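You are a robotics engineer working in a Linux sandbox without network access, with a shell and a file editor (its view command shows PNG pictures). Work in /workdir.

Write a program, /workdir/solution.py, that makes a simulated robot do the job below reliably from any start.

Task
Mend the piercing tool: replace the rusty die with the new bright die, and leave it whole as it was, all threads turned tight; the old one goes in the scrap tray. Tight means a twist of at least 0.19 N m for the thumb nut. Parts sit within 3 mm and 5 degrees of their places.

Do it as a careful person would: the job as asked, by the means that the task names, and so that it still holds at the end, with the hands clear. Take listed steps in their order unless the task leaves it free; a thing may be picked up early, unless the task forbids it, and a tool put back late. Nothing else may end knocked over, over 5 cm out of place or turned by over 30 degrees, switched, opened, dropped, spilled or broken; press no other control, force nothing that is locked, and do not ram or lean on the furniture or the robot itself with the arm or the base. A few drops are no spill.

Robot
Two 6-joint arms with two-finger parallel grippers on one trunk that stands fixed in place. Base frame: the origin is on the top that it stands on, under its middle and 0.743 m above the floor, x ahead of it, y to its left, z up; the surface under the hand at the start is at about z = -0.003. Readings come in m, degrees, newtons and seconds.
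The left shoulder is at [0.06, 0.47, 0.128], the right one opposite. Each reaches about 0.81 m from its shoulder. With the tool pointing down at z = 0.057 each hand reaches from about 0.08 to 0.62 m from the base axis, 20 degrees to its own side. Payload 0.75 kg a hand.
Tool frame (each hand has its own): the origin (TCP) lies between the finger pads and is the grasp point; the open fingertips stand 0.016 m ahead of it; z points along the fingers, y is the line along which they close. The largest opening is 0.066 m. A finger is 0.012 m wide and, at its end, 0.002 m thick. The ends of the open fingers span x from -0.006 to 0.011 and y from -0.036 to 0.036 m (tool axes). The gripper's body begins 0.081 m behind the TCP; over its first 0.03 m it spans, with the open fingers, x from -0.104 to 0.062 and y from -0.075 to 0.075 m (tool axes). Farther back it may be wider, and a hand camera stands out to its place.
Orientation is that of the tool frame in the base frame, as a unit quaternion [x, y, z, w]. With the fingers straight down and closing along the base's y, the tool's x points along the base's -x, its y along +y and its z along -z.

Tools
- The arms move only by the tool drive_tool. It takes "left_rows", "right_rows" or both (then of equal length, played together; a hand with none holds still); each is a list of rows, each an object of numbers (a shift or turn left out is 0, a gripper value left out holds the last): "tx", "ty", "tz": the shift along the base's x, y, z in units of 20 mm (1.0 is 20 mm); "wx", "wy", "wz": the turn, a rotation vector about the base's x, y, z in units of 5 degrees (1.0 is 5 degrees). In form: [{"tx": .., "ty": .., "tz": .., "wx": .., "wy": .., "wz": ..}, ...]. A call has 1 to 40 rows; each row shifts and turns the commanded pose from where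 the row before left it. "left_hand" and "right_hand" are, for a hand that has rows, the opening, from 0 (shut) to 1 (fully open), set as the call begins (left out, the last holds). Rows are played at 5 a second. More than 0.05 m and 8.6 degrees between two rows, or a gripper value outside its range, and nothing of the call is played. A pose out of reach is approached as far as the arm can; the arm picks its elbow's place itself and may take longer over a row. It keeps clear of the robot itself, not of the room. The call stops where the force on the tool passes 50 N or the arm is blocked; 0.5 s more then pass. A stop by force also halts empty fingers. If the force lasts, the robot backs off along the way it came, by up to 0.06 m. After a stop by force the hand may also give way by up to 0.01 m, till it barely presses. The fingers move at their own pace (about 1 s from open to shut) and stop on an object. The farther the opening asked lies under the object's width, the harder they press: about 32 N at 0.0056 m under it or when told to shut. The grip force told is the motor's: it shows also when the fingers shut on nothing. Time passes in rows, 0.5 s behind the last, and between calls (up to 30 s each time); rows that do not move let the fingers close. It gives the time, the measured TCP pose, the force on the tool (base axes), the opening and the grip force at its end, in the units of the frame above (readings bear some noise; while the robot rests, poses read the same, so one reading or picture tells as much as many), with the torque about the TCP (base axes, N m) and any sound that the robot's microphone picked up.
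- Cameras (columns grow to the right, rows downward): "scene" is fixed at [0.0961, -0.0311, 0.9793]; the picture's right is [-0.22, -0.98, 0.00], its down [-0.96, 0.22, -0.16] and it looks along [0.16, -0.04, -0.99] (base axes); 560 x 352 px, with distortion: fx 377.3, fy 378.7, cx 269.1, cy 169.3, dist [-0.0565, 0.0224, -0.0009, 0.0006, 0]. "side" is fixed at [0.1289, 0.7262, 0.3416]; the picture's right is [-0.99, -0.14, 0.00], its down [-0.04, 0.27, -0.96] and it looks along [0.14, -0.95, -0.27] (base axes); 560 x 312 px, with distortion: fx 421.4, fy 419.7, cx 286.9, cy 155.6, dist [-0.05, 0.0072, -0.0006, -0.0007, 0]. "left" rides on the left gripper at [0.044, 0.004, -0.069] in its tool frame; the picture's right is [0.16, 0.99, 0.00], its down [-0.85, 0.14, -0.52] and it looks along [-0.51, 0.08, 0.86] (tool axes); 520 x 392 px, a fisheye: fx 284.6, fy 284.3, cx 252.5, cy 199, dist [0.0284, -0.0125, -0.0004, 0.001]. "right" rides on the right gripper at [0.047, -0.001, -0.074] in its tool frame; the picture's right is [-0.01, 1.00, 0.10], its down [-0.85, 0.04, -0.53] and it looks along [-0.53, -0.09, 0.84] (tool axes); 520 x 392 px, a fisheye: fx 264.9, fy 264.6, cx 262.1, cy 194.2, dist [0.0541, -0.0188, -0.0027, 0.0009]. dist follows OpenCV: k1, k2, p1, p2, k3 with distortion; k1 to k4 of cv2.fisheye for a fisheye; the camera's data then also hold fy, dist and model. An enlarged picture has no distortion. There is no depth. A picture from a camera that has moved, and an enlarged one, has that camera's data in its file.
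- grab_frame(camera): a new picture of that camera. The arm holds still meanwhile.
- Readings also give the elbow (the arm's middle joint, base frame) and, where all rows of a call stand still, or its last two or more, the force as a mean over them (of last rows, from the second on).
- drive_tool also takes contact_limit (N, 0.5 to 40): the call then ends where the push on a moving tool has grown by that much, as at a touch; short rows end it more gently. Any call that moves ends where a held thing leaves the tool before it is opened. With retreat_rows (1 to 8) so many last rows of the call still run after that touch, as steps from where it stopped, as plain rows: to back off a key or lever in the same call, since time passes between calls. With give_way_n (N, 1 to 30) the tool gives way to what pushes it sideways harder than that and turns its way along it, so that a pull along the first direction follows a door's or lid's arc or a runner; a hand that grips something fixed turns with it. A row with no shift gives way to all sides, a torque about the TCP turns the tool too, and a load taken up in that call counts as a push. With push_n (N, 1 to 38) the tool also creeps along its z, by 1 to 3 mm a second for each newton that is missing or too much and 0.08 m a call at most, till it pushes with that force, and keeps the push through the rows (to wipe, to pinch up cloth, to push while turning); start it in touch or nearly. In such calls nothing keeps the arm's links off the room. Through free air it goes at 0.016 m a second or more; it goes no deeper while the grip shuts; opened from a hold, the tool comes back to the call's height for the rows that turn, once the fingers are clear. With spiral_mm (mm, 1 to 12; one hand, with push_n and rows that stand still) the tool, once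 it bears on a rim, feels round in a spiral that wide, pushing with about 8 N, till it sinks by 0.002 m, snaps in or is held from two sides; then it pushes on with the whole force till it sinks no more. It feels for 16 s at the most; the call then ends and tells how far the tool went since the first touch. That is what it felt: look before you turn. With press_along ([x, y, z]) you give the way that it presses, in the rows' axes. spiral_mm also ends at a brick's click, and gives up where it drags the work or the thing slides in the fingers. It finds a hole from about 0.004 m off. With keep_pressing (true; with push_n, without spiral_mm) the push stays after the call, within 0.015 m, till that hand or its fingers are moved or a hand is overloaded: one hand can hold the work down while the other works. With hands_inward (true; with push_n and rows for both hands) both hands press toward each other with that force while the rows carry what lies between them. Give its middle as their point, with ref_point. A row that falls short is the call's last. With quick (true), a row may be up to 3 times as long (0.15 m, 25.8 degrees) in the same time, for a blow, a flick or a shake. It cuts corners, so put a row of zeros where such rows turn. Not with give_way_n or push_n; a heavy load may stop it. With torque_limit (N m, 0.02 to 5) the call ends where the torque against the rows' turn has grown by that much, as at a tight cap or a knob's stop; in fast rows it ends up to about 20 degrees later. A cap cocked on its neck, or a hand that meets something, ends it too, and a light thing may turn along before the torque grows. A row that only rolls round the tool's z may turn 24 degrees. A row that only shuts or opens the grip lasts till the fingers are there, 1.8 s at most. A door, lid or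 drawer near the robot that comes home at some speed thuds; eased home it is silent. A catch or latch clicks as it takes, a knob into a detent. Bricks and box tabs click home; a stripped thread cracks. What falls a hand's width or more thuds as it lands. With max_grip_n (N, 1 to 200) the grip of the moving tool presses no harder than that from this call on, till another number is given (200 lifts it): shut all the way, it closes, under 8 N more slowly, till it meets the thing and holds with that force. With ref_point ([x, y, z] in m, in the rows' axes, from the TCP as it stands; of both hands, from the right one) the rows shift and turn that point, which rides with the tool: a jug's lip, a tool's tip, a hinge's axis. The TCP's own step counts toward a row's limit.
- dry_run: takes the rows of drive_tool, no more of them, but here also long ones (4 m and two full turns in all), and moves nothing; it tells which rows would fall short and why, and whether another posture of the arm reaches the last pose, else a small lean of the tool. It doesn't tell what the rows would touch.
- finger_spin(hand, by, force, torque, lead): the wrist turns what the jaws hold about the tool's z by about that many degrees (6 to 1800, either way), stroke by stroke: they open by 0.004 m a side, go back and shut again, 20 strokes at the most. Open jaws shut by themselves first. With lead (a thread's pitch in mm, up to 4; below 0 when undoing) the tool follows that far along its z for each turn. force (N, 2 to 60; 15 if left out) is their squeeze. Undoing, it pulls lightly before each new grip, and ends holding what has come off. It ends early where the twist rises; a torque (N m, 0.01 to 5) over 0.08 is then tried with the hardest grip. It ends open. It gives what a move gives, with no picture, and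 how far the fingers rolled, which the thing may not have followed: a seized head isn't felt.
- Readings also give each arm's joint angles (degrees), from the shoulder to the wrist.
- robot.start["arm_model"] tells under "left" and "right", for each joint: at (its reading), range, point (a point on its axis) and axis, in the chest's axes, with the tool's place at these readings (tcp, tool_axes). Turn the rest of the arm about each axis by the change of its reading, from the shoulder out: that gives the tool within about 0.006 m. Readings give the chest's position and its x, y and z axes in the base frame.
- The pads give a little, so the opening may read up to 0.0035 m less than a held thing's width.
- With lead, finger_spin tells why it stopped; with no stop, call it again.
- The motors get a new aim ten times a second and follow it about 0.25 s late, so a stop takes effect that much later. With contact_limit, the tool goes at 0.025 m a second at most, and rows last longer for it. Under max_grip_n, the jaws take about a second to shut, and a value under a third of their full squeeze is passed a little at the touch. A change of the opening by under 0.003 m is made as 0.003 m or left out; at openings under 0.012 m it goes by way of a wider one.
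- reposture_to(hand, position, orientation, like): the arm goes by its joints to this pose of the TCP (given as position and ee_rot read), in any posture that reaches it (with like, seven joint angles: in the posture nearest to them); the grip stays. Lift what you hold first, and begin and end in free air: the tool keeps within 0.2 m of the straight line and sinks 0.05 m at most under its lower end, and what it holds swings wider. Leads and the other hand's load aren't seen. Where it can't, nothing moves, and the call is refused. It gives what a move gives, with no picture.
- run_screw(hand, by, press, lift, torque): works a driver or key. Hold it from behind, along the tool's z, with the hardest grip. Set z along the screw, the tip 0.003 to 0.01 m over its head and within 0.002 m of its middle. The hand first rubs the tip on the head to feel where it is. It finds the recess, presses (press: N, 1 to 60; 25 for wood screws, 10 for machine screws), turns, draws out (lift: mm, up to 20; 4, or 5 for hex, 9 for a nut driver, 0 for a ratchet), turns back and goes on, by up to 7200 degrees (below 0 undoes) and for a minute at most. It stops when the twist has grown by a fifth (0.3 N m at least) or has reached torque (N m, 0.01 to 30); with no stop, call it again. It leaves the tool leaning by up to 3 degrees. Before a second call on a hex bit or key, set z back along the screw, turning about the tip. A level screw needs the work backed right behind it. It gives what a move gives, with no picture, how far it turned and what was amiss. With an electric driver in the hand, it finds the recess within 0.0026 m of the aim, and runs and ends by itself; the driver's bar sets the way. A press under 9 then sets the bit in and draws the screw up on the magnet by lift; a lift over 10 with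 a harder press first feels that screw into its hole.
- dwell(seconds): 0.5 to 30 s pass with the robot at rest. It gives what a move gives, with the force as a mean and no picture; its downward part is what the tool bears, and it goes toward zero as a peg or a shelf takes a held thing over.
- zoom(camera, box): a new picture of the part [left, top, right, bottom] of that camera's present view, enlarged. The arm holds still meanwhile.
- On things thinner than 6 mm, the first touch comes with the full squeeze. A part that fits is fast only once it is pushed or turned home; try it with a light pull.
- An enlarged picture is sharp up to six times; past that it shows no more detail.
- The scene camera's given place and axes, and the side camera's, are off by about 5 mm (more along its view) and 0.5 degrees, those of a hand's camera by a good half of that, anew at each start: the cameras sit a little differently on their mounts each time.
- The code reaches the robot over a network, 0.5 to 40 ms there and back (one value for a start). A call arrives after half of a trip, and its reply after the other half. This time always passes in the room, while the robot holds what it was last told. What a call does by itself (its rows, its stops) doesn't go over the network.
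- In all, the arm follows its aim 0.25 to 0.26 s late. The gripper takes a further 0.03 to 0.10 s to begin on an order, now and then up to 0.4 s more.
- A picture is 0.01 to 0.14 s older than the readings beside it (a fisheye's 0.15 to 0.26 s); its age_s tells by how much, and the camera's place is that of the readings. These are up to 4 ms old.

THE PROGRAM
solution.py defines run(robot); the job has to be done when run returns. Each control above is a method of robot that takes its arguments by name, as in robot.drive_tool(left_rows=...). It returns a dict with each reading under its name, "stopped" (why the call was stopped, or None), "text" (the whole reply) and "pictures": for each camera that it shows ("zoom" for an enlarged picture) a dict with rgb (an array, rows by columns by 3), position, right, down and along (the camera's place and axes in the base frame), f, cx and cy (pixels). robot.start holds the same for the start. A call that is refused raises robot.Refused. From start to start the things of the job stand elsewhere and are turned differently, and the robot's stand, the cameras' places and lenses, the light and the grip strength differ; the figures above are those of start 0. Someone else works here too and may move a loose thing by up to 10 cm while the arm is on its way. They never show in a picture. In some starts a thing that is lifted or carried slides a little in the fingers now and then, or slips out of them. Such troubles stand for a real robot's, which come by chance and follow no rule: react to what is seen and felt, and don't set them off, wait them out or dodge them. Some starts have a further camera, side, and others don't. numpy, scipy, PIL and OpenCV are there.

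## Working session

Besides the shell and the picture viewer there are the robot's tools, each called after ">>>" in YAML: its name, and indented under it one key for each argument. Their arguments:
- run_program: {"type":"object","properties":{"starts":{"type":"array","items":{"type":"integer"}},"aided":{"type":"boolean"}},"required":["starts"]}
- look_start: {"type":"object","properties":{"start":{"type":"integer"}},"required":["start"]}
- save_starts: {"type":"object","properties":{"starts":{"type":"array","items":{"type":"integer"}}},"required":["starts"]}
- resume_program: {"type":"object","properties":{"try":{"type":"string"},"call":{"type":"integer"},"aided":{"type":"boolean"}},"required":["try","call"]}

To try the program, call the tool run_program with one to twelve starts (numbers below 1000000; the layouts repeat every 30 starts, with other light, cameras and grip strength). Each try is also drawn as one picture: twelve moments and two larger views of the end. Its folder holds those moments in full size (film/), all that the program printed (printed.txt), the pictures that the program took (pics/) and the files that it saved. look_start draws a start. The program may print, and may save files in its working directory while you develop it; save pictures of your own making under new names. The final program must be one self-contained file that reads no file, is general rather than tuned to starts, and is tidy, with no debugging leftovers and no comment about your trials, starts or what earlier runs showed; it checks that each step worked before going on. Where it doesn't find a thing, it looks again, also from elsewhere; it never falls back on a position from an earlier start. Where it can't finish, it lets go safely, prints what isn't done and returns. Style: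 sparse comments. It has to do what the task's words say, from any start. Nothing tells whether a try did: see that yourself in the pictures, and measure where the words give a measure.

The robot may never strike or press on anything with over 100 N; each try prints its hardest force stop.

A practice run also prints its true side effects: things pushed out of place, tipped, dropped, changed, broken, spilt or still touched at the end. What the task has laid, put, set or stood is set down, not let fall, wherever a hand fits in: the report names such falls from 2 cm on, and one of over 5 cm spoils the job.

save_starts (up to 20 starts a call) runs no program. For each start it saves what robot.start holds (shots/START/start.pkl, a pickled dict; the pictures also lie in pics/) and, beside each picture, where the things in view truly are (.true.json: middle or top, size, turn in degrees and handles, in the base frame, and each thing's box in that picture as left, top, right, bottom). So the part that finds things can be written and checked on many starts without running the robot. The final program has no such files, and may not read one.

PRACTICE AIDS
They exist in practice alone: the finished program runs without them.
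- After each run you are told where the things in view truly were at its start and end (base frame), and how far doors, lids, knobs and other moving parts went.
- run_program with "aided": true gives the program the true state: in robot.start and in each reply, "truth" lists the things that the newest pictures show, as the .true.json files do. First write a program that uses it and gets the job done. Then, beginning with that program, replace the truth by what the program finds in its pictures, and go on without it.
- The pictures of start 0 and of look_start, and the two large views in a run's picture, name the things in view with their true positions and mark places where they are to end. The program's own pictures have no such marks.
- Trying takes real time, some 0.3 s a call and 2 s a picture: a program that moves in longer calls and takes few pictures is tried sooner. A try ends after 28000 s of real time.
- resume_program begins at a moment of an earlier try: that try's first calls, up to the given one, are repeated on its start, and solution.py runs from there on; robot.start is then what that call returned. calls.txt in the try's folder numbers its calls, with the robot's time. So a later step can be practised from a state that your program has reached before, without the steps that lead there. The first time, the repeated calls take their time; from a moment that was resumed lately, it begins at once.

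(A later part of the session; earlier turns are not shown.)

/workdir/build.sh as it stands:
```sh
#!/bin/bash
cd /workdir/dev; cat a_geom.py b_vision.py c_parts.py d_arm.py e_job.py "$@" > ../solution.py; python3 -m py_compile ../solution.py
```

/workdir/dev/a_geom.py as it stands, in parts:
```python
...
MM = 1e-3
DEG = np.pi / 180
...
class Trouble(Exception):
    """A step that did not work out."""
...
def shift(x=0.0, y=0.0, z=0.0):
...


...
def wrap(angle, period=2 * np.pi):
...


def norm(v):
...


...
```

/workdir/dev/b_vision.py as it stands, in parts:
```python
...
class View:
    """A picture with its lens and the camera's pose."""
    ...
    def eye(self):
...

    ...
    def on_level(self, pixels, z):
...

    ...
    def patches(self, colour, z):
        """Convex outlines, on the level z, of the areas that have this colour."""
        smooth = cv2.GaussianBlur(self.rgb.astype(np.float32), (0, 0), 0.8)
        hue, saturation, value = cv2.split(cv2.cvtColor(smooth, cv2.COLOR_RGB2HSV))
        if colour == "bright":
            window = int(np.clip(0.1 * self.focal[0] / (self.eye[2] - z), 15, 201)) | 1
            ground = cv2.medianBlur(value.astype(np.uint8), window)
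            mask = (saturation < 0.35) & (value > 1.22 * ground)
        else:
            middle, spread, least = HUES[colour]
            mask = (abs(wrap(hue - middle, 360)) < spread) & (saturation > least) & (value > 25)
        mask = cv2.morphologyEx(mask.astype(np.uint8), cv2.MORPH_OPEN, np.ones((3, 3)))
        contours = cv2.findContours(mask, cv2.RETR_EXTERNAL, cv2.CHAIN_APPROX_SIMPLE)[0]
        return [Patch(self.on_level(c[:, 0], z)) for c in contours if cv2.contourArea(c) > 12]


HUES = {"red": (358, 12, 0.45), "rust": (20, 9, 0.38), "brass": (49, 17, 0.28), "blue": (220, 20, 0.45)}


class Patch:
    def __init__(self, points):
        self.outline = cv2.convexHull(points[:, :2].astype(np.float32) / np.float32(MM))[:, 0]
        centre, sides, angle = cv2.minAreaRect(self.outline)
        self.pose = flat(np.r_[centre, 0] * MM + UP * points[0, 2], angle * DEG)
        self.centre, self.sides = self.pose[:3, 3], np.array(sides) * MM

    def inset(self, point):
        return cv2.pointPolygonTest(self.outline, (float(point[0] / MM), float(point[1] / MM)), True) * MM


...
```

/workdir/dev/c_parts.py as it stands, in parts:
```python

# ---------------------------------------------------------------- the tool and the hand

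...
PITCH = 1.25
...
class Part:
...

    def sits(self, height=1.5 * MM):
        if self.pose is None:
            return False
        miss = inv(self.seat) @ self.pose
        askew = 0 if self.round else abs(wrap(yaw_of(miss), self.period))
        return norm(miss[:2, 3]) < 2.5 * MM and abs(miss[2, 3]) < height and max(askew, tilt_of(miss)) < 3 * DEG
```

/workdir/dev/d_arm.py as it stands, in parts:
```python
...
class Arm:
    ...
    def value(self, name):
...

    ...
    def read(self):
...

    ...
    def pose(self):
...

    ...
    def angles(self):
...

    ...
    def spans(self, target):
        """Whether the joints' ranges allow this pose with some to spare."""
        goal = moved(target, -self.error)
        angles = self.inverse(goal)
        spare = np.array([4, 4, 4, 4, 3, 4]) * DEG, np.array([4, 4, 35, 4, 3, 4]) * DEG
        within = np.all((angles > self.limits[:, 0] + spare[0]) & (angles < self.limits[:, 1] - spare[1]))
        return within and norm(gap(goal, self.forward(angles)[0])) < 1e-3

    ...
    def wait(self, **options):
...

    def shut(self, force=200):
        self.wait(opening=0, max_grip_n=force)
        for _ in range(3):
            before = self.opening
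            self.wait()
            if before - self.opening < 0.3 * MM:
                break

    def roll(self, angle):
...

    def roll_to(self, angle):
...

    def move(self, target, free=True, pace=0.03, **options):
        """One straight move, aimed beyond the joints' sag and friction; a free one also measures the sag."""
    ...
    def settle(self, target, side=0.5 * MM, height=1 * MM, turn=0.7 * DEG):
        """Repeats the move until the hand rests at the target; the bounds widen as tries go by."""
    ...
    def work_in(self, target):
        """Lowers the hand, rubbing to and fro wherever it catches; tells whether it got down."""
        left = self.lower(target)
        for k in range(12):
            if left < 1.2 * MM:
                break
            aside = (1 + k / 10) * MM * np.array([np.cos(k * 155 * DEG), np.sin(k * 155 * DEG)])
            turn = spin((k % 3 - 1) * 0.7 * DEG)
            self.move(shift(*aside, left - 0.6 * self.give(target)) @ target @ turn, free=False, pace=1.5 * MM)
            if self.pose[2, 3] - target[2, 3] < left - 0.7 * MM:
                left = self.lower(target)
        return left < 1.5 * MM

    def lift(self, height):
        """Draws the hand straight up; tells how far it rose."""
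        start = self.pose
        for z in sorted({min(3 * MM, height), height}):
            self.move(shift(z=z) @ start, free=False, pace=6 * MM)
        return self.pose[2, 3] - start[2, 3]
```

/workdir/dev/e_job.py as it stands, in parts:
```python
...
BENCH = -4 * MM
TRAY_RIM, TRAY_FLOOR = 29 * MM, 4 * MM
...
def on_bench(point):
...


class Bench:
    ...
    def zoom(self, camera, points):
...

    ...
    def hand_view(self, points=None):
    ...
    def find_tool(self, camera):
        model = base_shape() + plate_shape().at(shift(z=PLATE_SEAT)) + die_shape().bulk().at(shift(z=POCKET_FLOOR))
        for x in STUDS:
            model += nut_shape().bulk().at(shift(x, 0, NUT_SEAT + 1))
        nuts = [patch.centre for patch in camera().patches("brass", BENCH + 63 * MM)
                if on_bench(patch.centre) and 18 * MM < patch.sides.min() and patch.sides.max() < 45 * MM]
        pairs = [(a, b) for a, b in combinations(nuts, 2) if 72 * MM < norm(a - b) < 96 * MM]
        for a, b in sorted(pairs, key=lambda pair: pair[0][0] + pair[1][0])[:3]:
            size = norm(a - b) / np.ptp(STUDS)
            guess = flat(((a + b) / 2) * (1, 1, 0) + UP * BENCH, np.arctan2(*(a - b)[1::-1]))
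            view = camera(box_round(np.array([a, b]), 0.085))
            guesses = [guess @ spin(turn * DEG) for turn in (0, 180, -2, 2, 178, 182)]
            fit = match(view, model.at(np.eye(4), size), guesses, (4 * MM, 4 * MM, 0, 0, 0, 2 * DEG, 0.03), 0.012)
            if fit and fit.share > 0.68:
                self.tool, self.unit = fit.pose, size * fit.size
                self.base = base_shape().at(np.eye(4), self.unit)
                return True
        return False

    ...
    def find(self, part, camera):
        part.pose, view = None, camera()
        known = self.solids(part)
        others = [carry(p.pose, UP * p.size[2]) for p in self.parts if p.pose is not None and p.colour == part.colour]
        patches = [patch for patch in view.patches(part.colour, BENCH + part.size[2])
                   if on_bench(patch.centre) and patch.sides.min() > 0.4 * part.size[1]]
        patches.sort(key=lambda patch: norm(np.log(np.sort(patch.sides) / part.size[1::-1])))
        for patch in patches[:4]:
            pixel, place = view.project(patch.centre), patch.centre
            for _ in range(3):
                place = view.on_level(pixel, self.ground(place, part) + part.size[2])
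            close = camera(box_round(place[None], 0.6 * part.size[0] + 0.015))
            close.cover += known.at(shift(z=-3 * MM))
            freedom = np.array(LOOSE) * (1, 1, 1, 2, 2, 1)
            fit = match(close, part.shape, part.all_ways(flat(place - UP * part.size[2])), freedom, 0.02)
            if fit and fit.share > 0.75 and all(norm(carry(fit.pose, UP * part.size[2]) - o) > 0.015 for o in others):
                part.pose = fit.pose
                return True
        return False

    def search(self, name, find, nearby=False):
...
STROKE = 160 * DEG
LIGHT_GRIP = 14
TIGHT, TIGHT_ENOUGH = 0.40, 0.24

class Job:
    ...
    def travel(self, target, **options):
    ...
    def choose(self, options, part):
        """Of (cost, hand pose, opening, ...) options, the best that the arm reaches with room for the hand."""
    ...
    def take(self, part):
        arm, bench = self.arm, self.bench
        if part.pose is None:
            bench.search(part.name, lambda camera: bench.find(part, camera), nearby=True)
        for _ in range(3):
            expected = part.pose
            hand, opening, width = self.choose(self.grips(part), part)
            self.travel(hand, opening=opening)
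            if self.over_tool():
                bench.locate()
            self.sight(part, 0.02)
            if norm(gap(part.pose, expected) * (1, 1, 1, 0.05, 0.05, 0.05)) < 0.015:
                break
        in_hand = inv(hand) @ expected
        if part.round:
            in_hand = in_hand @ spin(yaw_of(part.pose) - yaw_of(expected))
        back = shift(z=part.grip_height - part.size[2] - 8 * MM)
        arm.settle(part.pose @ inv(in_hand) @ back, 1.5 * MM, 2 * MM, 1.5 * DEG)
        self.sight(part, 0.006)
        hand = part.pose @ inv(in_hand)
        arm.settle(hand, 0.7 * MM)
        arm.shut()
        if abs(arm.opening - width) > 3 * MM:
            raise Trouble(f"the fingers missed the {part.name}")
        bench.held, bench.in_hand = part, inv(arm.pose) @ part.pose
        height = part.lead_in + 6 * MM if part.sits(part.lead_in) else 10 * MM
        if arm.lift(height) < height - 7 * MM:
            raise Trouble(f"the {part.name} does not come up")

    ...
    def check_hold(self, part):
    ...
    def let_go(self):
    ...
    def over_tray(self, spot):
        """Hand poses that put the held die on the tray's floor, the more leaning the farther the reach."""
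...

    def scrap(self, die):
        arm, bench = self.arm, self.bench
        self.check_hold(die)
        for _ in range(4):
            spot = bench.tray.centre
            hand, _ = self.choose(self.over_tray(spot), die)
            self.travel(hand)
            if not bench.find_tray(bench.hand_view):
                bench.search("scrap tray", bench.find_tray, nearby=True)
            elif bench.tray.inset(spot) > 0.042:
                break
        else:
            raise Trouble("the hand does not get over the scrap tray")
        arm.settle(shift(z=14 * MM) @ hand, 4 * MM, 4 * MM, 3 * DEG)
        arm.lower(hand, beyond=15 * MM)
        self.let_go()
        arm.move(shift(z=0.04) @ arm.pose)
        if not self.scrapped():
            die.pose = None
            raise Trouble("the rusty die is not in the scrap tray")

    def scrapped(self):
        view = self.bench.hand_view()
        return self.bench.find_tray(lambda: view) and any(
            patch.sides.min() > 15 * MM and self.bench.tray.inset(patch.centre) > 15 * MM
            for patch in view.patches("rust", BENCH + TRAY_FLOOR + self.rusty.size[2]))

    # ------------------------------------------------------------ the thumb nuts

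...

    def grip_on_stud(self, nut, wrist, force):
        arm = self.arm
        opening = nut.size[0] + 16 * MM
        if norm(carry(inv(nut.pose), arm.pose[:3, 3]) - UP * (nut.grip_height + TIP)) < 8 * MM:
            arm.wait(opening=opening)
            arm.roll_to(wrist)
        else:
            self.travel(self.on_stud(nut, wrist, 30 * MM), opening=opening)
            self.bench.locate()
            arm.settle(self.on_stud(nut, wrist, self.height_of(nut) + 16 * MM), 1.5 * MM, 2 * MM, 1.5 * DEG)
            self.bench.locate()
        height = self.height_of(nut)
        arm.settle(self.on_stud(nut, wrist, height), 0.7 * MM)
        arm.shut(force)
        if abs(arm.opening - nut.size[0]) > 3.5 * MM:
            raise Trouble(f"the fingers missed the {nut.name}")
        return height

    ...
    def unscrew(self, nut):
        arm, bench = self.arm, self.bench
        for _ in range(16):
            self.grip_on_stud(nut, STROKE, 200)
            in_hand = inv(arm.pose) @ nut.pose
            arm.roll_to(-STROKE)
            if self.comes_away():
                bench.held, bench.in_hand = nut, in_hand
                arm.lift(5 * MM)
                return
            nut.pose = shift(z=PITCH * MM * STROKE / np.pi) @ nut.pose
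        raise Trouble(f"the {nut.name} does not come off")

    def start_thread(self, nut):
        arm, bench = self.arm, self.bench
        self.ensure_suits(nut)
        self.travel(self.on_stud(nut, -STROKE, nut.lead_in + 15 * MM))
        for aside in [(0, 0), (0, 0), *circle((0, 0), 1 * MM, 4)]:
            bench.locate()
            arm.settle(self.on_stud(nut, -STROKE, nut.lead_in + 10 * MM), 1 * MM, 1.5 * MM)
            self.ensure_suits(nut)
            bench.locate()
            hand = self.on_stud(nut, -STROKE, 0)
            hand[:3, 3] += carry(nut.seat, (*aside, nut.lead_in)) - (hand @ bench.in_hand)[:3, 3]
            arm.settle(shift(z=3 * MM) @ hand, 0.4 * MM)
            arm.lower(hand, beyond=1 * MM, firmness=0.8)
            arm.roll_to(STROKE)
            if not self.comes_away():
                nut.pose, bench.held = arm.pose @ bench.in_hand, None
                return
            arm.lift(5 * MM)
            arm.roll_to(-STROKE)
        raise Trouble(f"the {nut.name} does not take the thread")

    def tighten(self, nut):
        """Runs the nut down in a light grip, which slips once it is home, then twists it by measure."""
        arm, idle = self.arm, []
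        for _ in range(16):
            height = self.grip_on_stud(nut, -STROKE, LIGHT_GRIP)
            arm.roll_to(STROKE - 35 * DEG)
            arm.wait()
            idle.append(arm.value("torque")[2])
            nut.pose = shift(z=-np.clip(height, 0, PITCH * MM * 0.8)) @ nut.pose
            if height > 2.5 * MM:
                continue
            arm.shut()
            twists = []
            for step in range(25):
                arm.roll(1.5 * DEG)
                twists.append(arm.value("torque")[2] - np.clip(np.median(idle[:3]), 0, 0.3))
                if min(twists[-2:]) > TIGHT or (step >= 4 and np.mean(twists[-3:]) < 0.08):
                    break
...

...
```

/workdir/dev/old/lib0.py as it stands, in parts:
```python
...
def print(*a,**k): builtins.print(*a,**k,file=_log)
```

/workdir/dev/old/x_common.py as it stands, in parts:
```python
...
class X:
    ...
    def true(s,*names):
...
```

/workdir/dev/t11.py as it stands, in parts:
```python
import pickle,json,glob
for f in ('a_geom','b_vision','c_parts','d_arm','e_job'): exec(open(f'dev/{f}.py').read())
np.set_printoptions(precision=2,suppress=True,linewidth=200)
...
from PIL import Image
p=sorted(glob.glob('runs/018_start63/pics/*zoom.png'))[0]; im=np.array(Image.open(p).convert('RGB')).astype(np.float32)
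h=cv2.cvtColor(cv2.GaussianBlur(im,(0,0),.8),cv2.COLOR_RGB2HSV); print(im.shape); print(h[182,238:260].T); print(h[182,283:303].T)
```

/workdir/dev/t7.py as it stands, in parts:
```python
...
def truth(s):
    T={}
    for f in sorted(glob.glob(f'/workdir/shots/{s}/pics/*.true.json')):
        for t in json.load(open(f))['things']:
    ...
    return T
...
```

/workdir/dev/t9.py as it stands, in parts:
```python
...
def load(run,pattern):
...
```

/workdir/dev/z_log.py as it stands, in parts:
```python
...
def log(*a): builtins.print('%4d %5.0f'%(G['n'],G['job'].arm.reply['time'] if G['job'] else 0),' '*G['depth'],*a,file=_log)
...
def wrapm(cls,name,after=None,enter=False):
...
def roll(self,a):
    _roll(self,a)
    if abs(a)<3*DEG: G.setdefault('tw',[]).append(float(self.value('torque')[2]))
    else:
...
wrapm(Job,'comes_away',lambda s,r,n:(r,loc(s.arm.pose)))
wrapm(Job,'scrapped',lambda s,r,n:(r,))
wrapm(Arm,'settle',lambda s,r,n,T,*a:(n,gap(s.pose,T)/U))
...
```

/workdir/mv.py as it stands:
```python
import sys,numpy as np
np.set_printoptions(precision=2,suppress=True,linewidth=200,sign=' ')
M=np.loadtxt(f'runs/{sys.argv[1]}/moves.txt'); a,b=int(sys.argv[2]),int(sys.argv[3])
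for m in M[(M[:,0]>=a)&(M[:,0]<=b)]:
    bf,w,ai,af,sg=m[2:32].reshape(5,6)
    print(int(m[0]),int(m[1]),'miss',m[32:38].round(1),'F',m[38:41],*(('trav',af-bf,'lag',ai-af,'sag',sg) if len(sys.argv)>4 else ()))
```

```bash
cd /workdir && cat > ed.py <<'E'
def sub(p,old,new):
    s=open('dev/'+p).read(); assert s.count(old)==1,(s.count(old),old); open('dev/'+p,'w').write(s.replace(old,new))
def between(p,a,b,new):
    s=open('dev/'+p).read(); assert s.count(a)==1,(s.count(a),a); i=s.index(a); j=s.index(b,i+1); open('dev/'+p,'w').write(s[:i]+new+s[j:])
E
python3 - <<'E'
from ed import *
sub('d_arm.py',"np.array([4, 4, 4, 4, 3, 4]) * DEG, np.array([4, 4, 35, 4, 3, 4]) * DEG","np.array([4, 4, 35, 4, 3, 4]) * DEG, np.array([4, 4, 4, 4, 3, 4]) * DEG")
between('d_arm.py','    def lift(self',"        return self.pose[2, 3] - start",'''    def lift(self, height):
        """Draws the hand straight up, harder if it lags; tells how far it rose."""
        start = self.pose
        for z in (min(3 * MM, height / 2), *height + np.arange(4) * 3 * MM):
            self.move(shift(z=z) @ start, free=False, pace=6 * MM)
            if z >= height and self.pose[2, 3] - start[2, 3] > height - 3 * MM:
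                break
''')
sub('d_arm.py',"if left < 1.2 * MM:","if left < 1.5 * MM:")
sub('d_arm.py',"return left < 1.5 * MM","return left < 2 * MM")
sub('c_parts.py',"def sits(self, height=1.5 * MM)","def sits(self, height=2 * MM)")
between('b_vision.py','        if colour == "bright":','class Patch','''        if colour == "bright":
            window = int(np.clip(0.1 * self.focal[0] / (self.eye[2] - z), 15, 201)) | 1
            ground = cv2.medianBlur(value.astype(np.uint8), window)
            masks = [(saturation < 0.35) & (value > ratio * ground) for ratio in (1.22, 1.1, 1.45)]
        else:
            middle, spread, floors = HUES[colour]
            masks = [(abs(wrap(hue - middle, 360)) < spread) & (saturation > least) & (value > 25) for least in floors]
        patches = []
        for mask in masks:
            mask = cv2.morphologyEx(mask.astype(np.uint8), cv2.MORPH_OPEN, np.ones((3, 3)))
            contours = cv2.findContours(mask, cv2.RETR_LIST, cv2.CHAIN_APPROX_SIMPLE)[0]
            outer = [Patch(self.on_level(c[:, 0], z)) for c in contours if cv2.contourArea(c, True) < -12]
            patches += [new for new in outer if not any(new.resembles(old) for old in patches)]
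        return patches


HUES = {"red": (358, 12, (0.45,)), "rust": (20, 9, (0.38, 0.25)), "brass": (51, 19, (0.28, 0.16, 0.45)),
        "blue": (220, 20, (0.45, 0.3))}


''')
sub('b_vision.py','''    def inset(self, point):''','''    def resembles(self, other):
        return norm(self.centre - other.centre) + abs(self.sides.sum() - other.sides.sum()) / 4 < 6 * MM

    def inset(self, point):''')
between('e_job.py','    def scrap(self, die):','        arm.settle(shift(z=14 * MM) @ hand, 4','''    def tray_is_under(self, spot):
        """Whether what the hand leaves in sight of the tray lies where the tray is thought to be."""
        near_side = spot + 0.02 * self.arm.pose[:3, 0]
        return any(patch.inset(near_side) > 0.03 and min(map(self.bench.tray.inset, patch.outline * MM)) > -0.018
                   for patch in self.bench.hand_view().patches("red", BENCH + TRAY_RIM))

    def scrap(self, die):
        arm, bench = self.arm, self.bench
        self.check_hold(die)
        for _ in range(3):
            hand, _ = self.choose(self.over_tray(bench.tray.centre), die)
            self.travel(hand)
            if self.tray_is_under(bench.tray.centre):
                break
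            bench.search("scrap tray", bench.find_tray)
        else:
            raise Trouble("the hand does not get over the scrap tray")
''')
between('e_job.py','    def scrapped(self):','    # ------','''    def scrapped(self):
        view = self.bench.hand_view()
        return any(patch.sides.min() > 15 * MM and tray.inset(patch.centre) > 5 * MM
                   for tray in view.patches("red", BENCH + TRAY_RIM)
                   for patch in view.patches("rust", BENCH + TRAY_FLOOR + self.rusty.size[2]))

''')
between('e_job.py','    def tighten(self, nut):','    # ------','''    def twist(self):
        return self.arm.value("torque")[2] - np.clip(np.median(self.idle_torques), 0, 0.3)

    def tighten(self, nut):
        """Runs the nut down, its last turn step by step, until the twist is reached."""
        arm = self.arm
        for _ in range(14):
            height = self.grip_on_stud(nut, -STROKE)
            free = (height - 1.5 * MM) / (PITCH * MM) * 360 * DEG
            if free > 20 * DEG:
                arm.roll_to(min(free - STROKE, STROKE))
                self.idle_torques.append(arm.value("torque")[2])
            nut.pose = shift(z=-np.clip(height, 0, PITCH * MM * STROKE / np.pi)) @ nut.pose
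            twists, step = [], FINE_TURN
            while arm.angles[5] < STROKE - 2 * DEG and len(twists) < 16 and max(twists, default=0) < TIGHT:
                arm.roll(step)
                twists = twists + [self.twist()] if self.twist() > 0.1 else []
                step = FINE_TURN if twists else COARSE_TURN
            done = len(twists) == 16 or max(twists, default=0) >= TIGHT
            if done and np.mean(twists[-2:]) > TIGHT_ENOUGH:
                return self.let_go()
        raise Trouble(f"the {nut.name} does not get tight")

''')
sub('e_job.py',"LIGHT_GRIP = 14\nTIGHT, TIGHT_ENOUGH = 0.40, 0.24","COARSE_TURN, FINE_TURN = 10 * DEG, 2 * DEG\nTIGHT, TIGHT_ENOUGH = 0.38, 0.24")
sub('e_job.py',"def grip_on_stud(self, nut, wrist, force):","def grip_on_stud(self, nut, wrist):")
sub('e_job.py',"arm.shut(force)","arm.shut()")
sub('e_job.py',"self.grip_on_stud(nut, STROKE, 200)","self.grip_on_stud(nut, STROKE)")
sub('d_arm.py',"""    def shut(self, force=200):
        self.wait(opening=0, max_grip_n=force)""","""    def shut(self):
        self.wait(opening=0, max_grip_n=200)""")
sub('e_job.py',"""            arm.roll_to(STROKE)
            if not self""","""            arm.roll_to(STROKE)
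            self.idle_torques = [arm.value("torque")[2]]
            if not self""")
sub('z_log.py',"if abs(a)<3*DEG","if abs(a)<11*DEG")
sub('z_log.py',"wrapm(Job,'scrapped'","wrapm(Job,'tray_is_under',lambda s,r,n,*a:(r,))\nwrapm(Job,'scrapped'")
E
./build.sh z_log.py; cat > dev/t12.py <<'E'
import pickle,json,glob,time
for f in ('a_geom','b_vision','c_parts','d_arm','e_job'): exec(open(f'dev/{f}.py').read())
from PIL import Image
for run in sorted(glob.glob('runs/01[78]*')):
    p=sorted(glob.glob(run+'/pics/*zoom.png'))[0]; d=json.load(open(p[:-3]+'json')); d['rgb']=np.array(Image.open(p).convert('RGB')); v=View(d); t=time.time()
    P=v.patches('brass',.06); print(run,len(P),[(p.centre[:2].round(3).tolist(),(p.sides*1e3).round().tolist()) for p in P if .018<p.sides.min() and p.sides.max()<.045],len(v.patches('bright',.015)),len(v.patches('red',.025)),'%.2f'%(time.time()-t))
E
python3 dev/t12.py
```

```text
runs/017_start4 13 [([0.263, -0.126], [23.0, 29.0]), ([0.254, -0.211], [23.0, 27.0])] 63 1 0.03
runs/018_start62 6 [([0.228, -0.016], [21.0, 21.0]), ([0.219, -0.096], [18.0, 21.0])] 116 1 0.05
runs/018_start63 11 [([0.204, -0.124], [21.0, 23.0]), ([0.199, -0.04], [23.0, 21.0])] 65 1 0.03
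runs/018_start70 11 [([0.317, -0.126], [25.0, 22.0]), ([0.309, -0.044], [25.0, 23.0])] 59 1 0.03
runs/018_start73 12 [([0.162, -0.225], [22.0, 25.0]), ([0.17, -0.142], [25.0, 23.0]), ([0.431, -0.04], [21.0, 22.0])] 74 1 0.04
runs/018_start84 8 [([0.323, -0.163], [26.0, 24.0]), ([0.324, -0.078], [26.0, 26.0])] 85 1 0.03
runs/018_start87 16 [([0.152, -0.1], [26.0, 19.0]), ([0.156, -0.019], [27.0, 22.0]), ([0.34, -0.007], [21.0, 18.0])] 110 1 0.05
```

```bash
cd /workdir && python3 - <<'E'
from ed import *
sub('b_vision.py','''        self.outline = cv2.convexHull(points[:, :2].astype(np.float32) / np.float32(MM))[:, 0]
        centre, sides, angle = cv2.minAreaRect(self.outline)
''','''        contour = (points[:, :2] / MM).astype(np.float32)
        self.outline = cv2.convexHull(contour)[:, 0]
        centre, sides, angle = cv2.minAreaRect(self.outline)
        self.fill = cv2.contourArea(contour) / (sides[0] * sides[1] + 1)
''')
sub('e_job.py',"part.size[1::-1])))\n        for patch in patches[:4]:","part.size[1::-1])) - patch.fill)\n        for patch in patches[:5]:")
sub('e_job.py',"18 * MM < patch.sides.min()","14 * MM < patch.sides.min()")
E
./build.sh z_log.py; cat > dev/t12.py <<'E'
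import pickle,json,glob,time
for f in ('a_geom','b_vision','c_parts','d_arm','e_job'): exec(open(f'dev/{f}.py').read())
from PIL import Image
out=[]
for run in sorted(glob.glob('runs/01[4-9]*')):
    ps=sorted(glob.glob(run+'/pics/*zoom.png'))
    if not ps: continue
    p=ps[0]; d=json.load(open(p[:-3]+'json')); d['rgb']=np.array(Image.open(p).convert('RGB')); v=View(d)
    if v.eye[2]<.7: continue
    s=int(run.split('start')[1])%30; b=[t for f in glob.glob(f'shots/{s}/pics/*.true.json') for t in json.load(open(f))['things'] if 'bright' in t['name']][0]
    P=[p for p in v.patches('bright',.015) if on_bench(p.centre) and p.sides.min()>.014]; P.sort(key=lambda p:norm(np.log(np.sort(p.sides)/[.034,.048]))-p.fill)
    out.append((run[9:],[i for i,p in enumerate(P) if norm(p.centre[:2]-b['centre'][:2])<.025]))
print(out)
E
python3 dev/t12.py
```

```text
[('start31', [0]), ('start32', [0]), ('start33', [0]), ('start39', [0]), ('start40', [0]), ('start42', [0]), ('start43', [0]), ('start45', [0]), ('start47', [0]), ('start49', [0]), ('start54', [0]), ('start57', [0]), ('start4', [0]), ('start62', [0]), ('start63', [0]), ('start70', [0]), ('start73', [0]), ('start84', [0]), ('start87', [0])]
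```

>>> run_program:
  starts: [63,73,70,87,82,69,75,88]

```text
start 63: the program ran to its end; ended at 673 s after 683 calls; force stops 0; side effects: none; picture: runs/019_start63/film.png
truly, at the start (base frame, m): bright die middle [0.203, -0.408, 0.005], turned 135.0 degrees; stripper plate middle [0.205, -0.084, 0.04], turned -87.0 degrees; thumb nut middle [0.203, -0.042, 0.054], turned -87.0 degrees; thumb nut middle [0.208, -0.126, 0.054], turned -87.0 degrees; rusty die middle [0.205, -0.084, 0.024], turned -87.0 degrees; scrap tray top [0.196, 0.193, -0.001], turned -83.0 degrees; die bench bin middle [0.523, 0.517, 0.027], turned -24.0 degrees; tool leaflet middle [0.46, -0.182, 0.119], turned -90.0 degrees; scrap tray middle [0.196, 0.193, 0.011], turned -83.0 degrees; boxed wall switch middle [0.77, 0.306, 0.091], turned 44.0 degrees; boxed wall switch middle [0.769, 0.307, 0.053], turned 41.0 degrees
truly, at the end (base frame, m): bright die middle [0.206, -0.083, 0.024], turned -87.0 degrees; stripper plate middle [0.206, -0.083, 0.039], turned -87.0 degrees; thumb nut middle [0.203, -0.042, 0.054], turned -2.0 degrees; thumb nut middle [0.208, -0.126, 0.054], turned -5.0 degrees; rusty die middle [0.191, 0.189, 0.009], turned -102.0 degrees; scrap tray top [0.195, 0.193, -0.001], turned -83.0 degrees; scrap tray middle [0.195, 0.193, 0.011], turned -83.0 degrees; die bench bin middle [0.523, 0.517, 0.027], turned -24.0 degrees; tool leaflet middle [0.46, -0.182, 0.119], turned -90.0 degrees
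Done: the bright die is fitted, both nuts are tight and the rusty die is in the scrap tray.

start 73: the program ran to its end; ended at 688 s after 662 calls; force stops 0; side effects: none; picture: runs/019_start73/film.png
truly, at the start (base frame, m): bright die middle [0.162, -0.338, 0.004], turned 172.0 degrees; stripper plate middle [0.168, -0.184, 0.035], turned -96.0 degrees; thumb nut middle [0.172, -0.143, 0.051], turned 112.0 degrees; thumb nut middle [0.163, -0.226, 0.05], turned 154.0 degrees; rusty die middle [0.168, -0.184, 0.02], turned -96.0 degrees; scrap tray top [0.143, 0.017, -0.005], turned -88.0 degrees; die bench bin middle [0.625, 0.372, 0.024], turned -95.0 degrees; tool leaflet middle [0.457, -0.121, 0.133], turned -78.0 degrees
truly, at the end (base frame, m): bright die middle [0.168, -0.184, 0.02], turned -96.0 degrees; stripper plate middle [0.167, -0.185, 0.035], turned -96.0 degrees; thumb nut middle [0.172, -0.143, 0.049], turned 150.0 degrees; thumb nut middle [0.163, -0.226, 0.049], turned 144.0 degrees; rusty die middle [0.141, 0.017, 0.005], turned -99.0 degrees; scrap tray top [0.143, 0.017, -0.005], turned -88.0 degrees; tool leaflet middle [0.457, -0.121, 0.133], turned -78.0 degrees
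Done: the bright die is fitted, both nuts are tight and the rusty die is in the scrap tray.

start 70: the program ran to its end; ended at 701 s after 716 calls; force stops 0; side effects: none; picture: runs/019_start70/film.png
truly, at the start (base frame, m): bright die middle [0.285, -0.267, 0.005], turned 136.0 degrees; stripper plate middle [0.325, -0.08, 0.035], turned -85.0 degrees; thumb nut middle [0.322, -0.04, 0.049], turned -85.0 degrees; thumb nut middle [0.329, -0.12, 0.051], turned 147.0 degrees; rusty die middle [0.325, -0.08, 0.02], turned -85.0 degrees; scrap tray top [0.207, 0.056, -0.003], turned -90.0 degrees; scrap tray middle [0.207, 0.056, 0.008], turned -90.0 degrees; tool leaflet middle [0.552, -0.106, 0.116], turned -103.0 degrees
truly, at the end (base frame, m): bright die middle [0.325, -0.08, 0.02], turned -85.0 degrees; stripper plate middle [0.325, -0.079, 0.035], turned -85.0 degrees; thumb nut middle [0.322, -0.04, 0.049], turned -69.0 degrees; thumb nut middle [0.329, -0.12, 0.049], turned -148.0 degrees; rusty die middle [0.21, 0.053, 0.006], turned -105.0 degrees; scrap tray top [0.207, 0.056, -0.003], turned -90.0 degrees; die bench bin middle [0.583, 0.519, 0.024], turned -30.0 degrees
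Done: the bright die is fitted, both nuts are tight and the rusty die is in the scrap tray.

start 87: the program ran to its end; ended at 703 s after 687 calls; force stops 0; side effects: none; picture: runs/019_start87/film.png
truly, at the start (base frame, m): bright die middle [0.017, -0.134, 0.004], turned 149.0 degrees; stripper plate middle [0.154, -0.06, 0.037], turned -93.0 degrees; thumb nut middle [0.156, -0.02, 0.05], turned -93.0 degrees; thumb nut middle [0.152, -0.099, 0.052], turned -35.0 degrees; rusty die middle [0.154, -0.06, 0.022], turned -93.0 degrees; scrap tray top [0.179, 0.195, -0.001], turned -100.0 degrees; tool leaflet middle [0.351, -0.094, 0.118], turned -88.0 degrees; scrap tray middle [0.179, 0.195, 0.009], turned -100.0 degrees
truly, at the end (base frame, m): bright die middle [0.154, -0.059, 0.022], turned -93.0 degrees; stripper plate middle [0.154, -0.059, 0.037], turned -94.0 degrees; thumb nut middle [0.156, -0.02, 0.05], turned 73.0 degrees; thumb nut middle [0.152, -0.099, 0.05], turned 155.0 degrees; rusty die middle [0.176, 0.185, 0.008], turned -101.0 degrees; scrap tray top [0.179, 0.195, -0.001], turned -100.0 degrees; die bench bin middle [0.52, 0.484, 0.024], turned -83.0 degrees; scrap tray middle [0.179, 0.195, 0.009], turned -100.0 degrees; tool leaflet middle [0.351, -0.094, 0.118], turned -88.0 degrees
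Done: the bright die is fitted, both nuts are tight and the rusty die is in the scrap tray.

start 82: the program ran to its end; ended at 694 s after 686 calls; force stops 0; side effects: none; picture: runs/019_start82/film.png
truly, at the start (base frame, m): bright die middle [0.454, -0.1, 0.005], turned -65.0 degrees; stripper plate middle [0.299, -0.165, 0.04], turned -89.0 degrees; thumb nut middle [0.298, -0.123, 0.055], turned -159.0 degrees; thumb nut middle [0.299, -0.208, 0.055], turned 22.0 degrees; rusty die middle [0.299, -0.165, 0.024], turned -89.0 degrees; scrap tray top [0.241, 0.021, -0.001], turned -110.0 degrees; scrap tray middle [0.241, 0.021, 0.011], turned -110.0 degrees; tool leaflet middle [0.643, -0.247, 0.12], turned -85.0 degrees
truly, at the end (base frame, m): bright die middle [0.299, -0.165, 0.024], turned -89.0 degrees; stripper plate middle [0.299, -0.165, 0.04], turned -89.0 degrees; thumb nut middle [0.298, -0.123, 0.054], turned -95.0 degrees; thumb nut middle [0.299, -0.208, 0.054], turned 64.0 degrees; rusty die middle [0.242, 0.024, 0.009], turned -110.0 degrees; scrap tray top [0.241, 0.023, -0.001], turned -110.0 degrees
Done: the bright die is fitted, both nuts are tight and the rusty die is in the scrap tray.

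start 69: the program ran to its end; ended at 692 s after 683 calls; force stops 0; side effects: none; picture: runs/019_start69/film.png
truly, at the start (base frame, m): bright die middle [0.263, -0.385, 0.012], turned -106.0 degrees; stripper plate middle [0.283, -0.133, 0.043], turned -91.0 degrees; thumb nut middle [0.284, -0.09, 0.057], turned -91.0 degrees; thumb nut middle [0.282, -0.175, 0.058], turned 2.0 degrees; rusty die middle [0.283, -0.133, 0.027], turned -91.0 degrees; scrap tray top [0.166, 0.046, 0.002], turned -95.0 degrees; tool leaflet middle [0.523, -0.233, 0.129], turned -98.0 degrees; die bench bin middle [0.623, 0.431, 0.027], turned -58.0 degrees
truly, at the end (base frame, m): bright die middle [0.283, -0.133, 0.027], turned -91.0 degrees; stripper plate middle [0.283, -0.132, 0.043], turned -91.0 degrees; thumb nut middle [0.284, -0.09, 0.057], turned -173.0 degrees; thumb nut middle [0.282, -0.175, 0.057], turned -12.0 degrees; rusty die middle [0.166, 0.048, 0.012], turned -102.0 degrees; scrap tray top [0.166, 0.046, 0.002], turned -95.0 degrees; tool leaflet middle [0.523, -0.233, 0.129], turned -98.0 degrees
Done: the bright die is fitted, both nuts are tight and the rusty die is in the scrap tray.

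start 75: the program ran to its end; ended at 654 s after 685 calls; force stops 0; side effects: none; picture: runs/019_start75/film.png
truly, at the start (base frame, m): bright die middle [0.426, -0.286, 0.002], turned -58.0 degrees; stripper plate middle [0.32, -0.156, 0.036], turned -85.0 degrees; thumb nut middle [0.316, -0.115, 0.052], turned 33.0 degrees; thumb nut middle [0.323, -0.198, 0.052], turned 46.0 degrees; rusty die middle [0.32, -0.156, 0.021], turned -85.0 degrees; scrap tray top [0.197, 0.103, -0.004], turned -73.0 degrees; scrap tray middle [0.197, 0.103, 0.007], turned -73.0 degrees; tool leaflet middle [0.549, -0.074, 0.121], turned -78.0 degrees
truly, at the end (base frame, m): bright die middle [0.32, -0.156, 0.021], turned -85.0 degrees; stripper plate middle [0.32, -0.156, 0.036], turned -85.0 degrees; thumb nut middle [0.316, -0.115, 0.05], turned 61.0 degrees; thumb nut middle [0.323, -0.198, 0.05], turned 84.0 degrees; rusty die middle [0.201, 0.097, 0.006], turned -102.0 degrees; scrap tray top [0.197, 0.103, -0.004], turned -73.0 degrees; die bench bin middle [0.589, 0.476, 0.021], turned -61.0 degrees; scrap tray middle [0.197, 0.103, 0.007], turned -73.0 degrees
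Done: the bright die is fitted, both nuts are tight and the rusty die is in the scrap tray.

start 88: the program ran to its end; ended at 444 s after 420 calls; force stops 0; side effects: pt worn was dropped, not set down; picture: runs/019_start88/film.png
truly, at the start (base frame, m): bright die middle [0.052, -0.272, 0.008], turned -157.0 degrees; stripper plate middle [0.259, -0.211, 0.043], turned -96.0 degrees; thumb nut middle [0.263, -0.168, 0.057], turned -96.0 degrees; thumb nut middle [0.254, -0.253, 0.058], turned -125.0 degrees; rusty die middle [0.259, -0.211, 0.027], turned -96.0 degrees; scrap tray top [0.162, -0.087, 0.002], turned -104.0 degrees; tool leaflet middle [0.492, -0.282, 0.134], turned -86.0 degrees; die bench bin middle [0.684, 0.307, 0.026], turned -62.0 degrees
truly, at the end (base frame, m): bright die middle [0.052, -0.272, 0.008], turned -157.0 degrees; stripper plate middle [0.23, -0.278, 0.029], turned 173.0 degrees; thumb nut middle [0.316, -0.214, 0.031], turned -68.0 degrees; thumb nut middle [0.308, -0.249, 0.031], turned -50.0 degrees; rusty die middle [0.319, -0.468, 0.008], turned 114.0 degrees; scrap tray top [0.162, -0.087, 0.002], turned -104.0 degrees; tool leaflet middle [0.492, -0.282, 0.134], turned -86.0 degrees
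Stopped: the hand does not get over the scrap tray. Not done: putting the rusty die in the scrap tray; fitting the bright die; putting back the stripper plate; tightening the thumb nuts; the last check.
```

```bash
cd /workdir && cat > rep.py <<'E'
import sys,glob,re
for f in sorted(glob.glob(f'runs/{sys.argv[1]}*/log.txt')):
    L=open(f).read().split('\n'); print('==',f[5:-8],'work_in',[' '.join(l.split()[3:5]).replace('True ','').replace('False ','F') for l in L if 'work_in' in l],'weak',[l.split()[0]+':'+l.split()[3][:4] for l in L if 'weak' in l][:12],'F',[max(abs(float(x)) for x in re.findall(r'-?\d+\.\d',l.split('FORCE')[1])) for l in L if 'FORCE' in l][:8])
    print('   tw',[[float(x) for x in re.findall(r'-?\d+\.\d+',l.split('let_go')[1])][-4:] for l in L if 'let_go  [' in l],'maxsettle',max([int(l.split()[3]) for l in L if ' settle  ' in l and '!!' not in l] or [0]))
    T=[l for l in L if 'TROUBLE' in l or ('TEXT' in l and 'TEXT None' in l)]
    for l in T[:int(sys.argv[2]) if len(sys.argv)>2 else 4]: print('  ',' '.join(l.split())[:210])
E
python3 rep.py 019; grep -m1 find_tray runs/019_start88/log.txt; grep -A8 -m1 '> scrap' runs/019_start88/log.txt | cut -c1-170
```

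```text
== 019_start63 work_in ['7', '19'] weak [] F []
   tw [[0.36, 0.41, 0.43, 0.44], [0.29, 0.37, 0.43, 0.49]] maxsettle 12
   332 339 !! TROUBLE in insert bright die : the bright die needs another grip | hand [ 60.4 -26.6 70.5] yaw 89.8 tilt 179.5 w 0.0586
== 019_start69 work_in ['6', '18'] weak [] F []
   tw [[0.35, 0.39, 0.44, 0.5], [0.24, 0.08, 0.39, 0.47]] maxsettle 13
== 019_start70 work_in ['F20', '7', '18'] weak ['13:0.42'] F []
   tw [[0.33, 0.32, 0.36, 0.44], [0.24, 0.31, 0.38, 0.42]] maxsettle 12
== 019_start73 work_in ['6', '12'] weak [] F [30.6]
   tw [[0.23, 0.32, 0.36, 0.44], [0.13, 0.5]] maxsettle 9
== 019_start75 work_in ['7', '15'] weak ['13:0.46', '298:0.77', '298:0.79', '364:0.77', '368:0.77'] F []
   tw [[0.37, 0.41, 0.45, 0.47], [0.26, 0.37, 0.41, 0.45]] maxsettle 9
   226 237 !! TROUBLE in put_aside stripper plate : something lies under the stripper plate | hand [-69.1 -21.1 43.4] yaw 89.6 tilt 179.5 w 0.0308
== 019_start82 work_in ['7', '18'] weak [] F []
   tw [[0.05, 0.08, 0.06, 0.45], [0.26, 0.38, 0.44, 0.49]] maxsettle 12
== 019_start87 work_in ['6', '15'] weak [] F []
   tw [[0.38, 0.4, 0.4, 0.48], [0.28, 0.39, 0.38, 0.5]] maxsettle 12
== 019_start88 work_in [] weak ['13:0.18'] F []
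   tw [] maxsettle 4
   238 248 !! TROUBLE in scrap rusty die : the hand does not get over the scrap tray | hand [259.2 45.1 121. ] yaw 95.4 tilt 179.5 w 0.0349
   263 275 !! TROUBLE in scrap rusty die : the hand does not get over the scrap tray | hand [252.8 46.9 118.6] yaw 96.0 tilt 179.3 w 0.0349
   287 301 !! TROUBLE in scrap rusty die : the hand does not get over the scrap tray | hand [255.2 45.5 120.5] yaw 95.5 tilt 179.4 w 0.0349
   312 328 !! TROUBLE in scrap rusty die : the hand does not get over the scrap tray | hand [253.8 43.7 121.7] yaw 95.7 tilt 179.4 w 0.0349
   9     5   find_tray  True [172.01 -81.64  25.  ] [140.59  87.86]
 214   222  > scrap rusty die
 216   223   sight rusty die True 0.97/161 g3 0.1s [ 1.8 -2.3 25.7] yaw 0.7 tilt 0.7 in hand [ 0.5  -0.08 24.18] [-0.19  0.31]
 217   223   choose rusty die [-101.2  -87.    32.2] yaw 170.1 tilt 165.0 open 45
 221   226   tray_is_under  False
 224   231   find_tray  True [173.36 -81.84  25.  ] [140.7   86.33]
 225   231   choose rusty die [-101.1  -85.7   32.2] yaw 169.9 tilt 165.0 open 45
 228   235   tray_is_under  False
 231   239   find_tray  True [173.15 -81.7   25.  ] [140.66  86.38]
 232   239   choose rusty die [-101.2  -85.9   32.2] yaw 169.9 tilt 165.0 open 45
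```

```bash
cd /workdir && python3 mont.py m1.png 3 1 runs/019_start88/z/0221.jpg runs/019_start88/z/0003.jpg runs/019_start75/w0364.jpg; python3 mv.py 019_start75 216 226; python3 mv.py 019_start70 $(grep -m1 work_in runs/019_start70/log.txt | awk '{print $1-20, $1}')
```

```text
216 1 miss [-1.1 -0.7 -4.2 -0.2  0.1  0.2] F [ 3.9  6.8 -3.8]
217 1 miss [-1.7 -1.4 -3.  -0.4  0.4  0.2] F [ 0.2  0.3 -5.3]
218 1 miss [-0.4 -0.7 -0.6 -0.2  0.   0.1] F [ 0.4  1.6 -5. ]
219 1 miss [ 0.8  1.3  4.8  0.5 -0.4 -0.5] F [ 0.5  0.7 -0.4]
220 1 miss [-0.   0.7  1.8  0.3 -0.2 -0.1] F [ 0.1 -0.1 -0.4]
221 1 miss [-0.9 -1.2  0.  -0.2  0.1  0.2] F [-2.4 -3.9 -0.4]
222 1 miss [ 0.4  1.6  1.4  0.2  0.1  0.1] F [-2.6 -5.1 -1.4]
223 1 miss [ 1.2  1.5 -0.4  0.2 -0.2 -0.2] F [ 2.4  5.9 -3. ]
224 1 miss [-0.7 -0.9 -0.2 -0.2  0.1 -0.1] F [ 2.4  3.6 -3.8]
225 0 miss [ 0.1  0.7  1.5  0.3 -0.1 -0.2] F [-0.8  0.4  3.7]
226 0 miss [ 0.5  1.1  3.5  0.5 -0.2 -0.1] F [-1.5  0.3  6.4]
298 1 miss [ 0.   0.2  0.4  0.1  0.1  0.1] F [-1.3 -2.8 -3.8]
299 0 miss [ 0.5  0.4  0.8  0.3 -0.2 -0.4] F [ 1.1  1.7 -1.8]
300 0 miss [ 0.3  0.4  2.8  0.3 -0.2 -0.4] F [ 0.  -0.4 -1.9]
301 0 miss [ 0.7  0.3  3.9  0.3 -0.3 -0.4] F [ 1.3  2.1 -1.5]
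302 0 miss [ 0.4  0.2  4.4  0.5 -0.3 -0.4] F [ 0.3  1.  -1.7]
303 0 miss [ 0.3  0.7  5.8  0.6 -0.2 -0.2] F [-2.9 -4.4  0.3]
304 0 miss [ 0.2  0.6  5.4  0.3 -0.1 -0.6] F [-2.8 -4.3 -1.7]
305 0 miss [ 2.9  1.6  5.2  0.7 -0.5 -0.2] F [ 4.   4.1  6.9]
306 0 miss [-0.5  0.7  3.4  0.2 -0.1 -0.5] F [ 0.5  2.2 -0.4]
307 0 miss [ 0.8  1.1  4.8  0.5 -0.4 -0.4] F [-2.  -4.4 -3.4]
308 0 miss [ 0.7  2.1  3.2  0.3  0.  -0.4] F [ 0.6  0.9 -1. ]
309 0 miss [ 1.   1.4  5.2  0.2 -0.2 -0.1] F [-3.2 -5.4 -2.8]
310 0 miss [ 0.7  1.6  3.4  0.4 -0.2 -0.4] F [ 4.2  4.5 -2.6]
311 0 miss [ 0.2 -0.3  5.2  0.4  0.1 -0.3] F [-3.7 -5.1 -2.7]
312 0 miss [ 5.3 -0.6  5.4  0.3 -0.6 -0.4] F [ 2.7  1.3  5.9]
313 0 miss [ 2.1  1.3  5.2  0.4 -0.5 -0.4] F [ 0.6  2.6  5.6]
314 0 miss [ 2.  -0.2  4.6  0.2 -0.  -0.3] F [-2.5 -5.7 -2. ]
315 0 miss [ 0.1  1.9  1.6  0.1 -0.1 -0.1] F [ 2.9  6.4 -3.2]
316 0 miss [-0.4 -0.3  2.5  0.1  0.1 -0.3] F [-2.1 -5.  -2.5]
317 0 miss [-0.3  0.2  4.5  0.2  0.1 -0. ] F [-0.6 -1.2  2.3]
318 0 miss [-0.3  0.3  6.5  0.2  0.1 -0.3] F [-1.9 -0.5  0.9]
```

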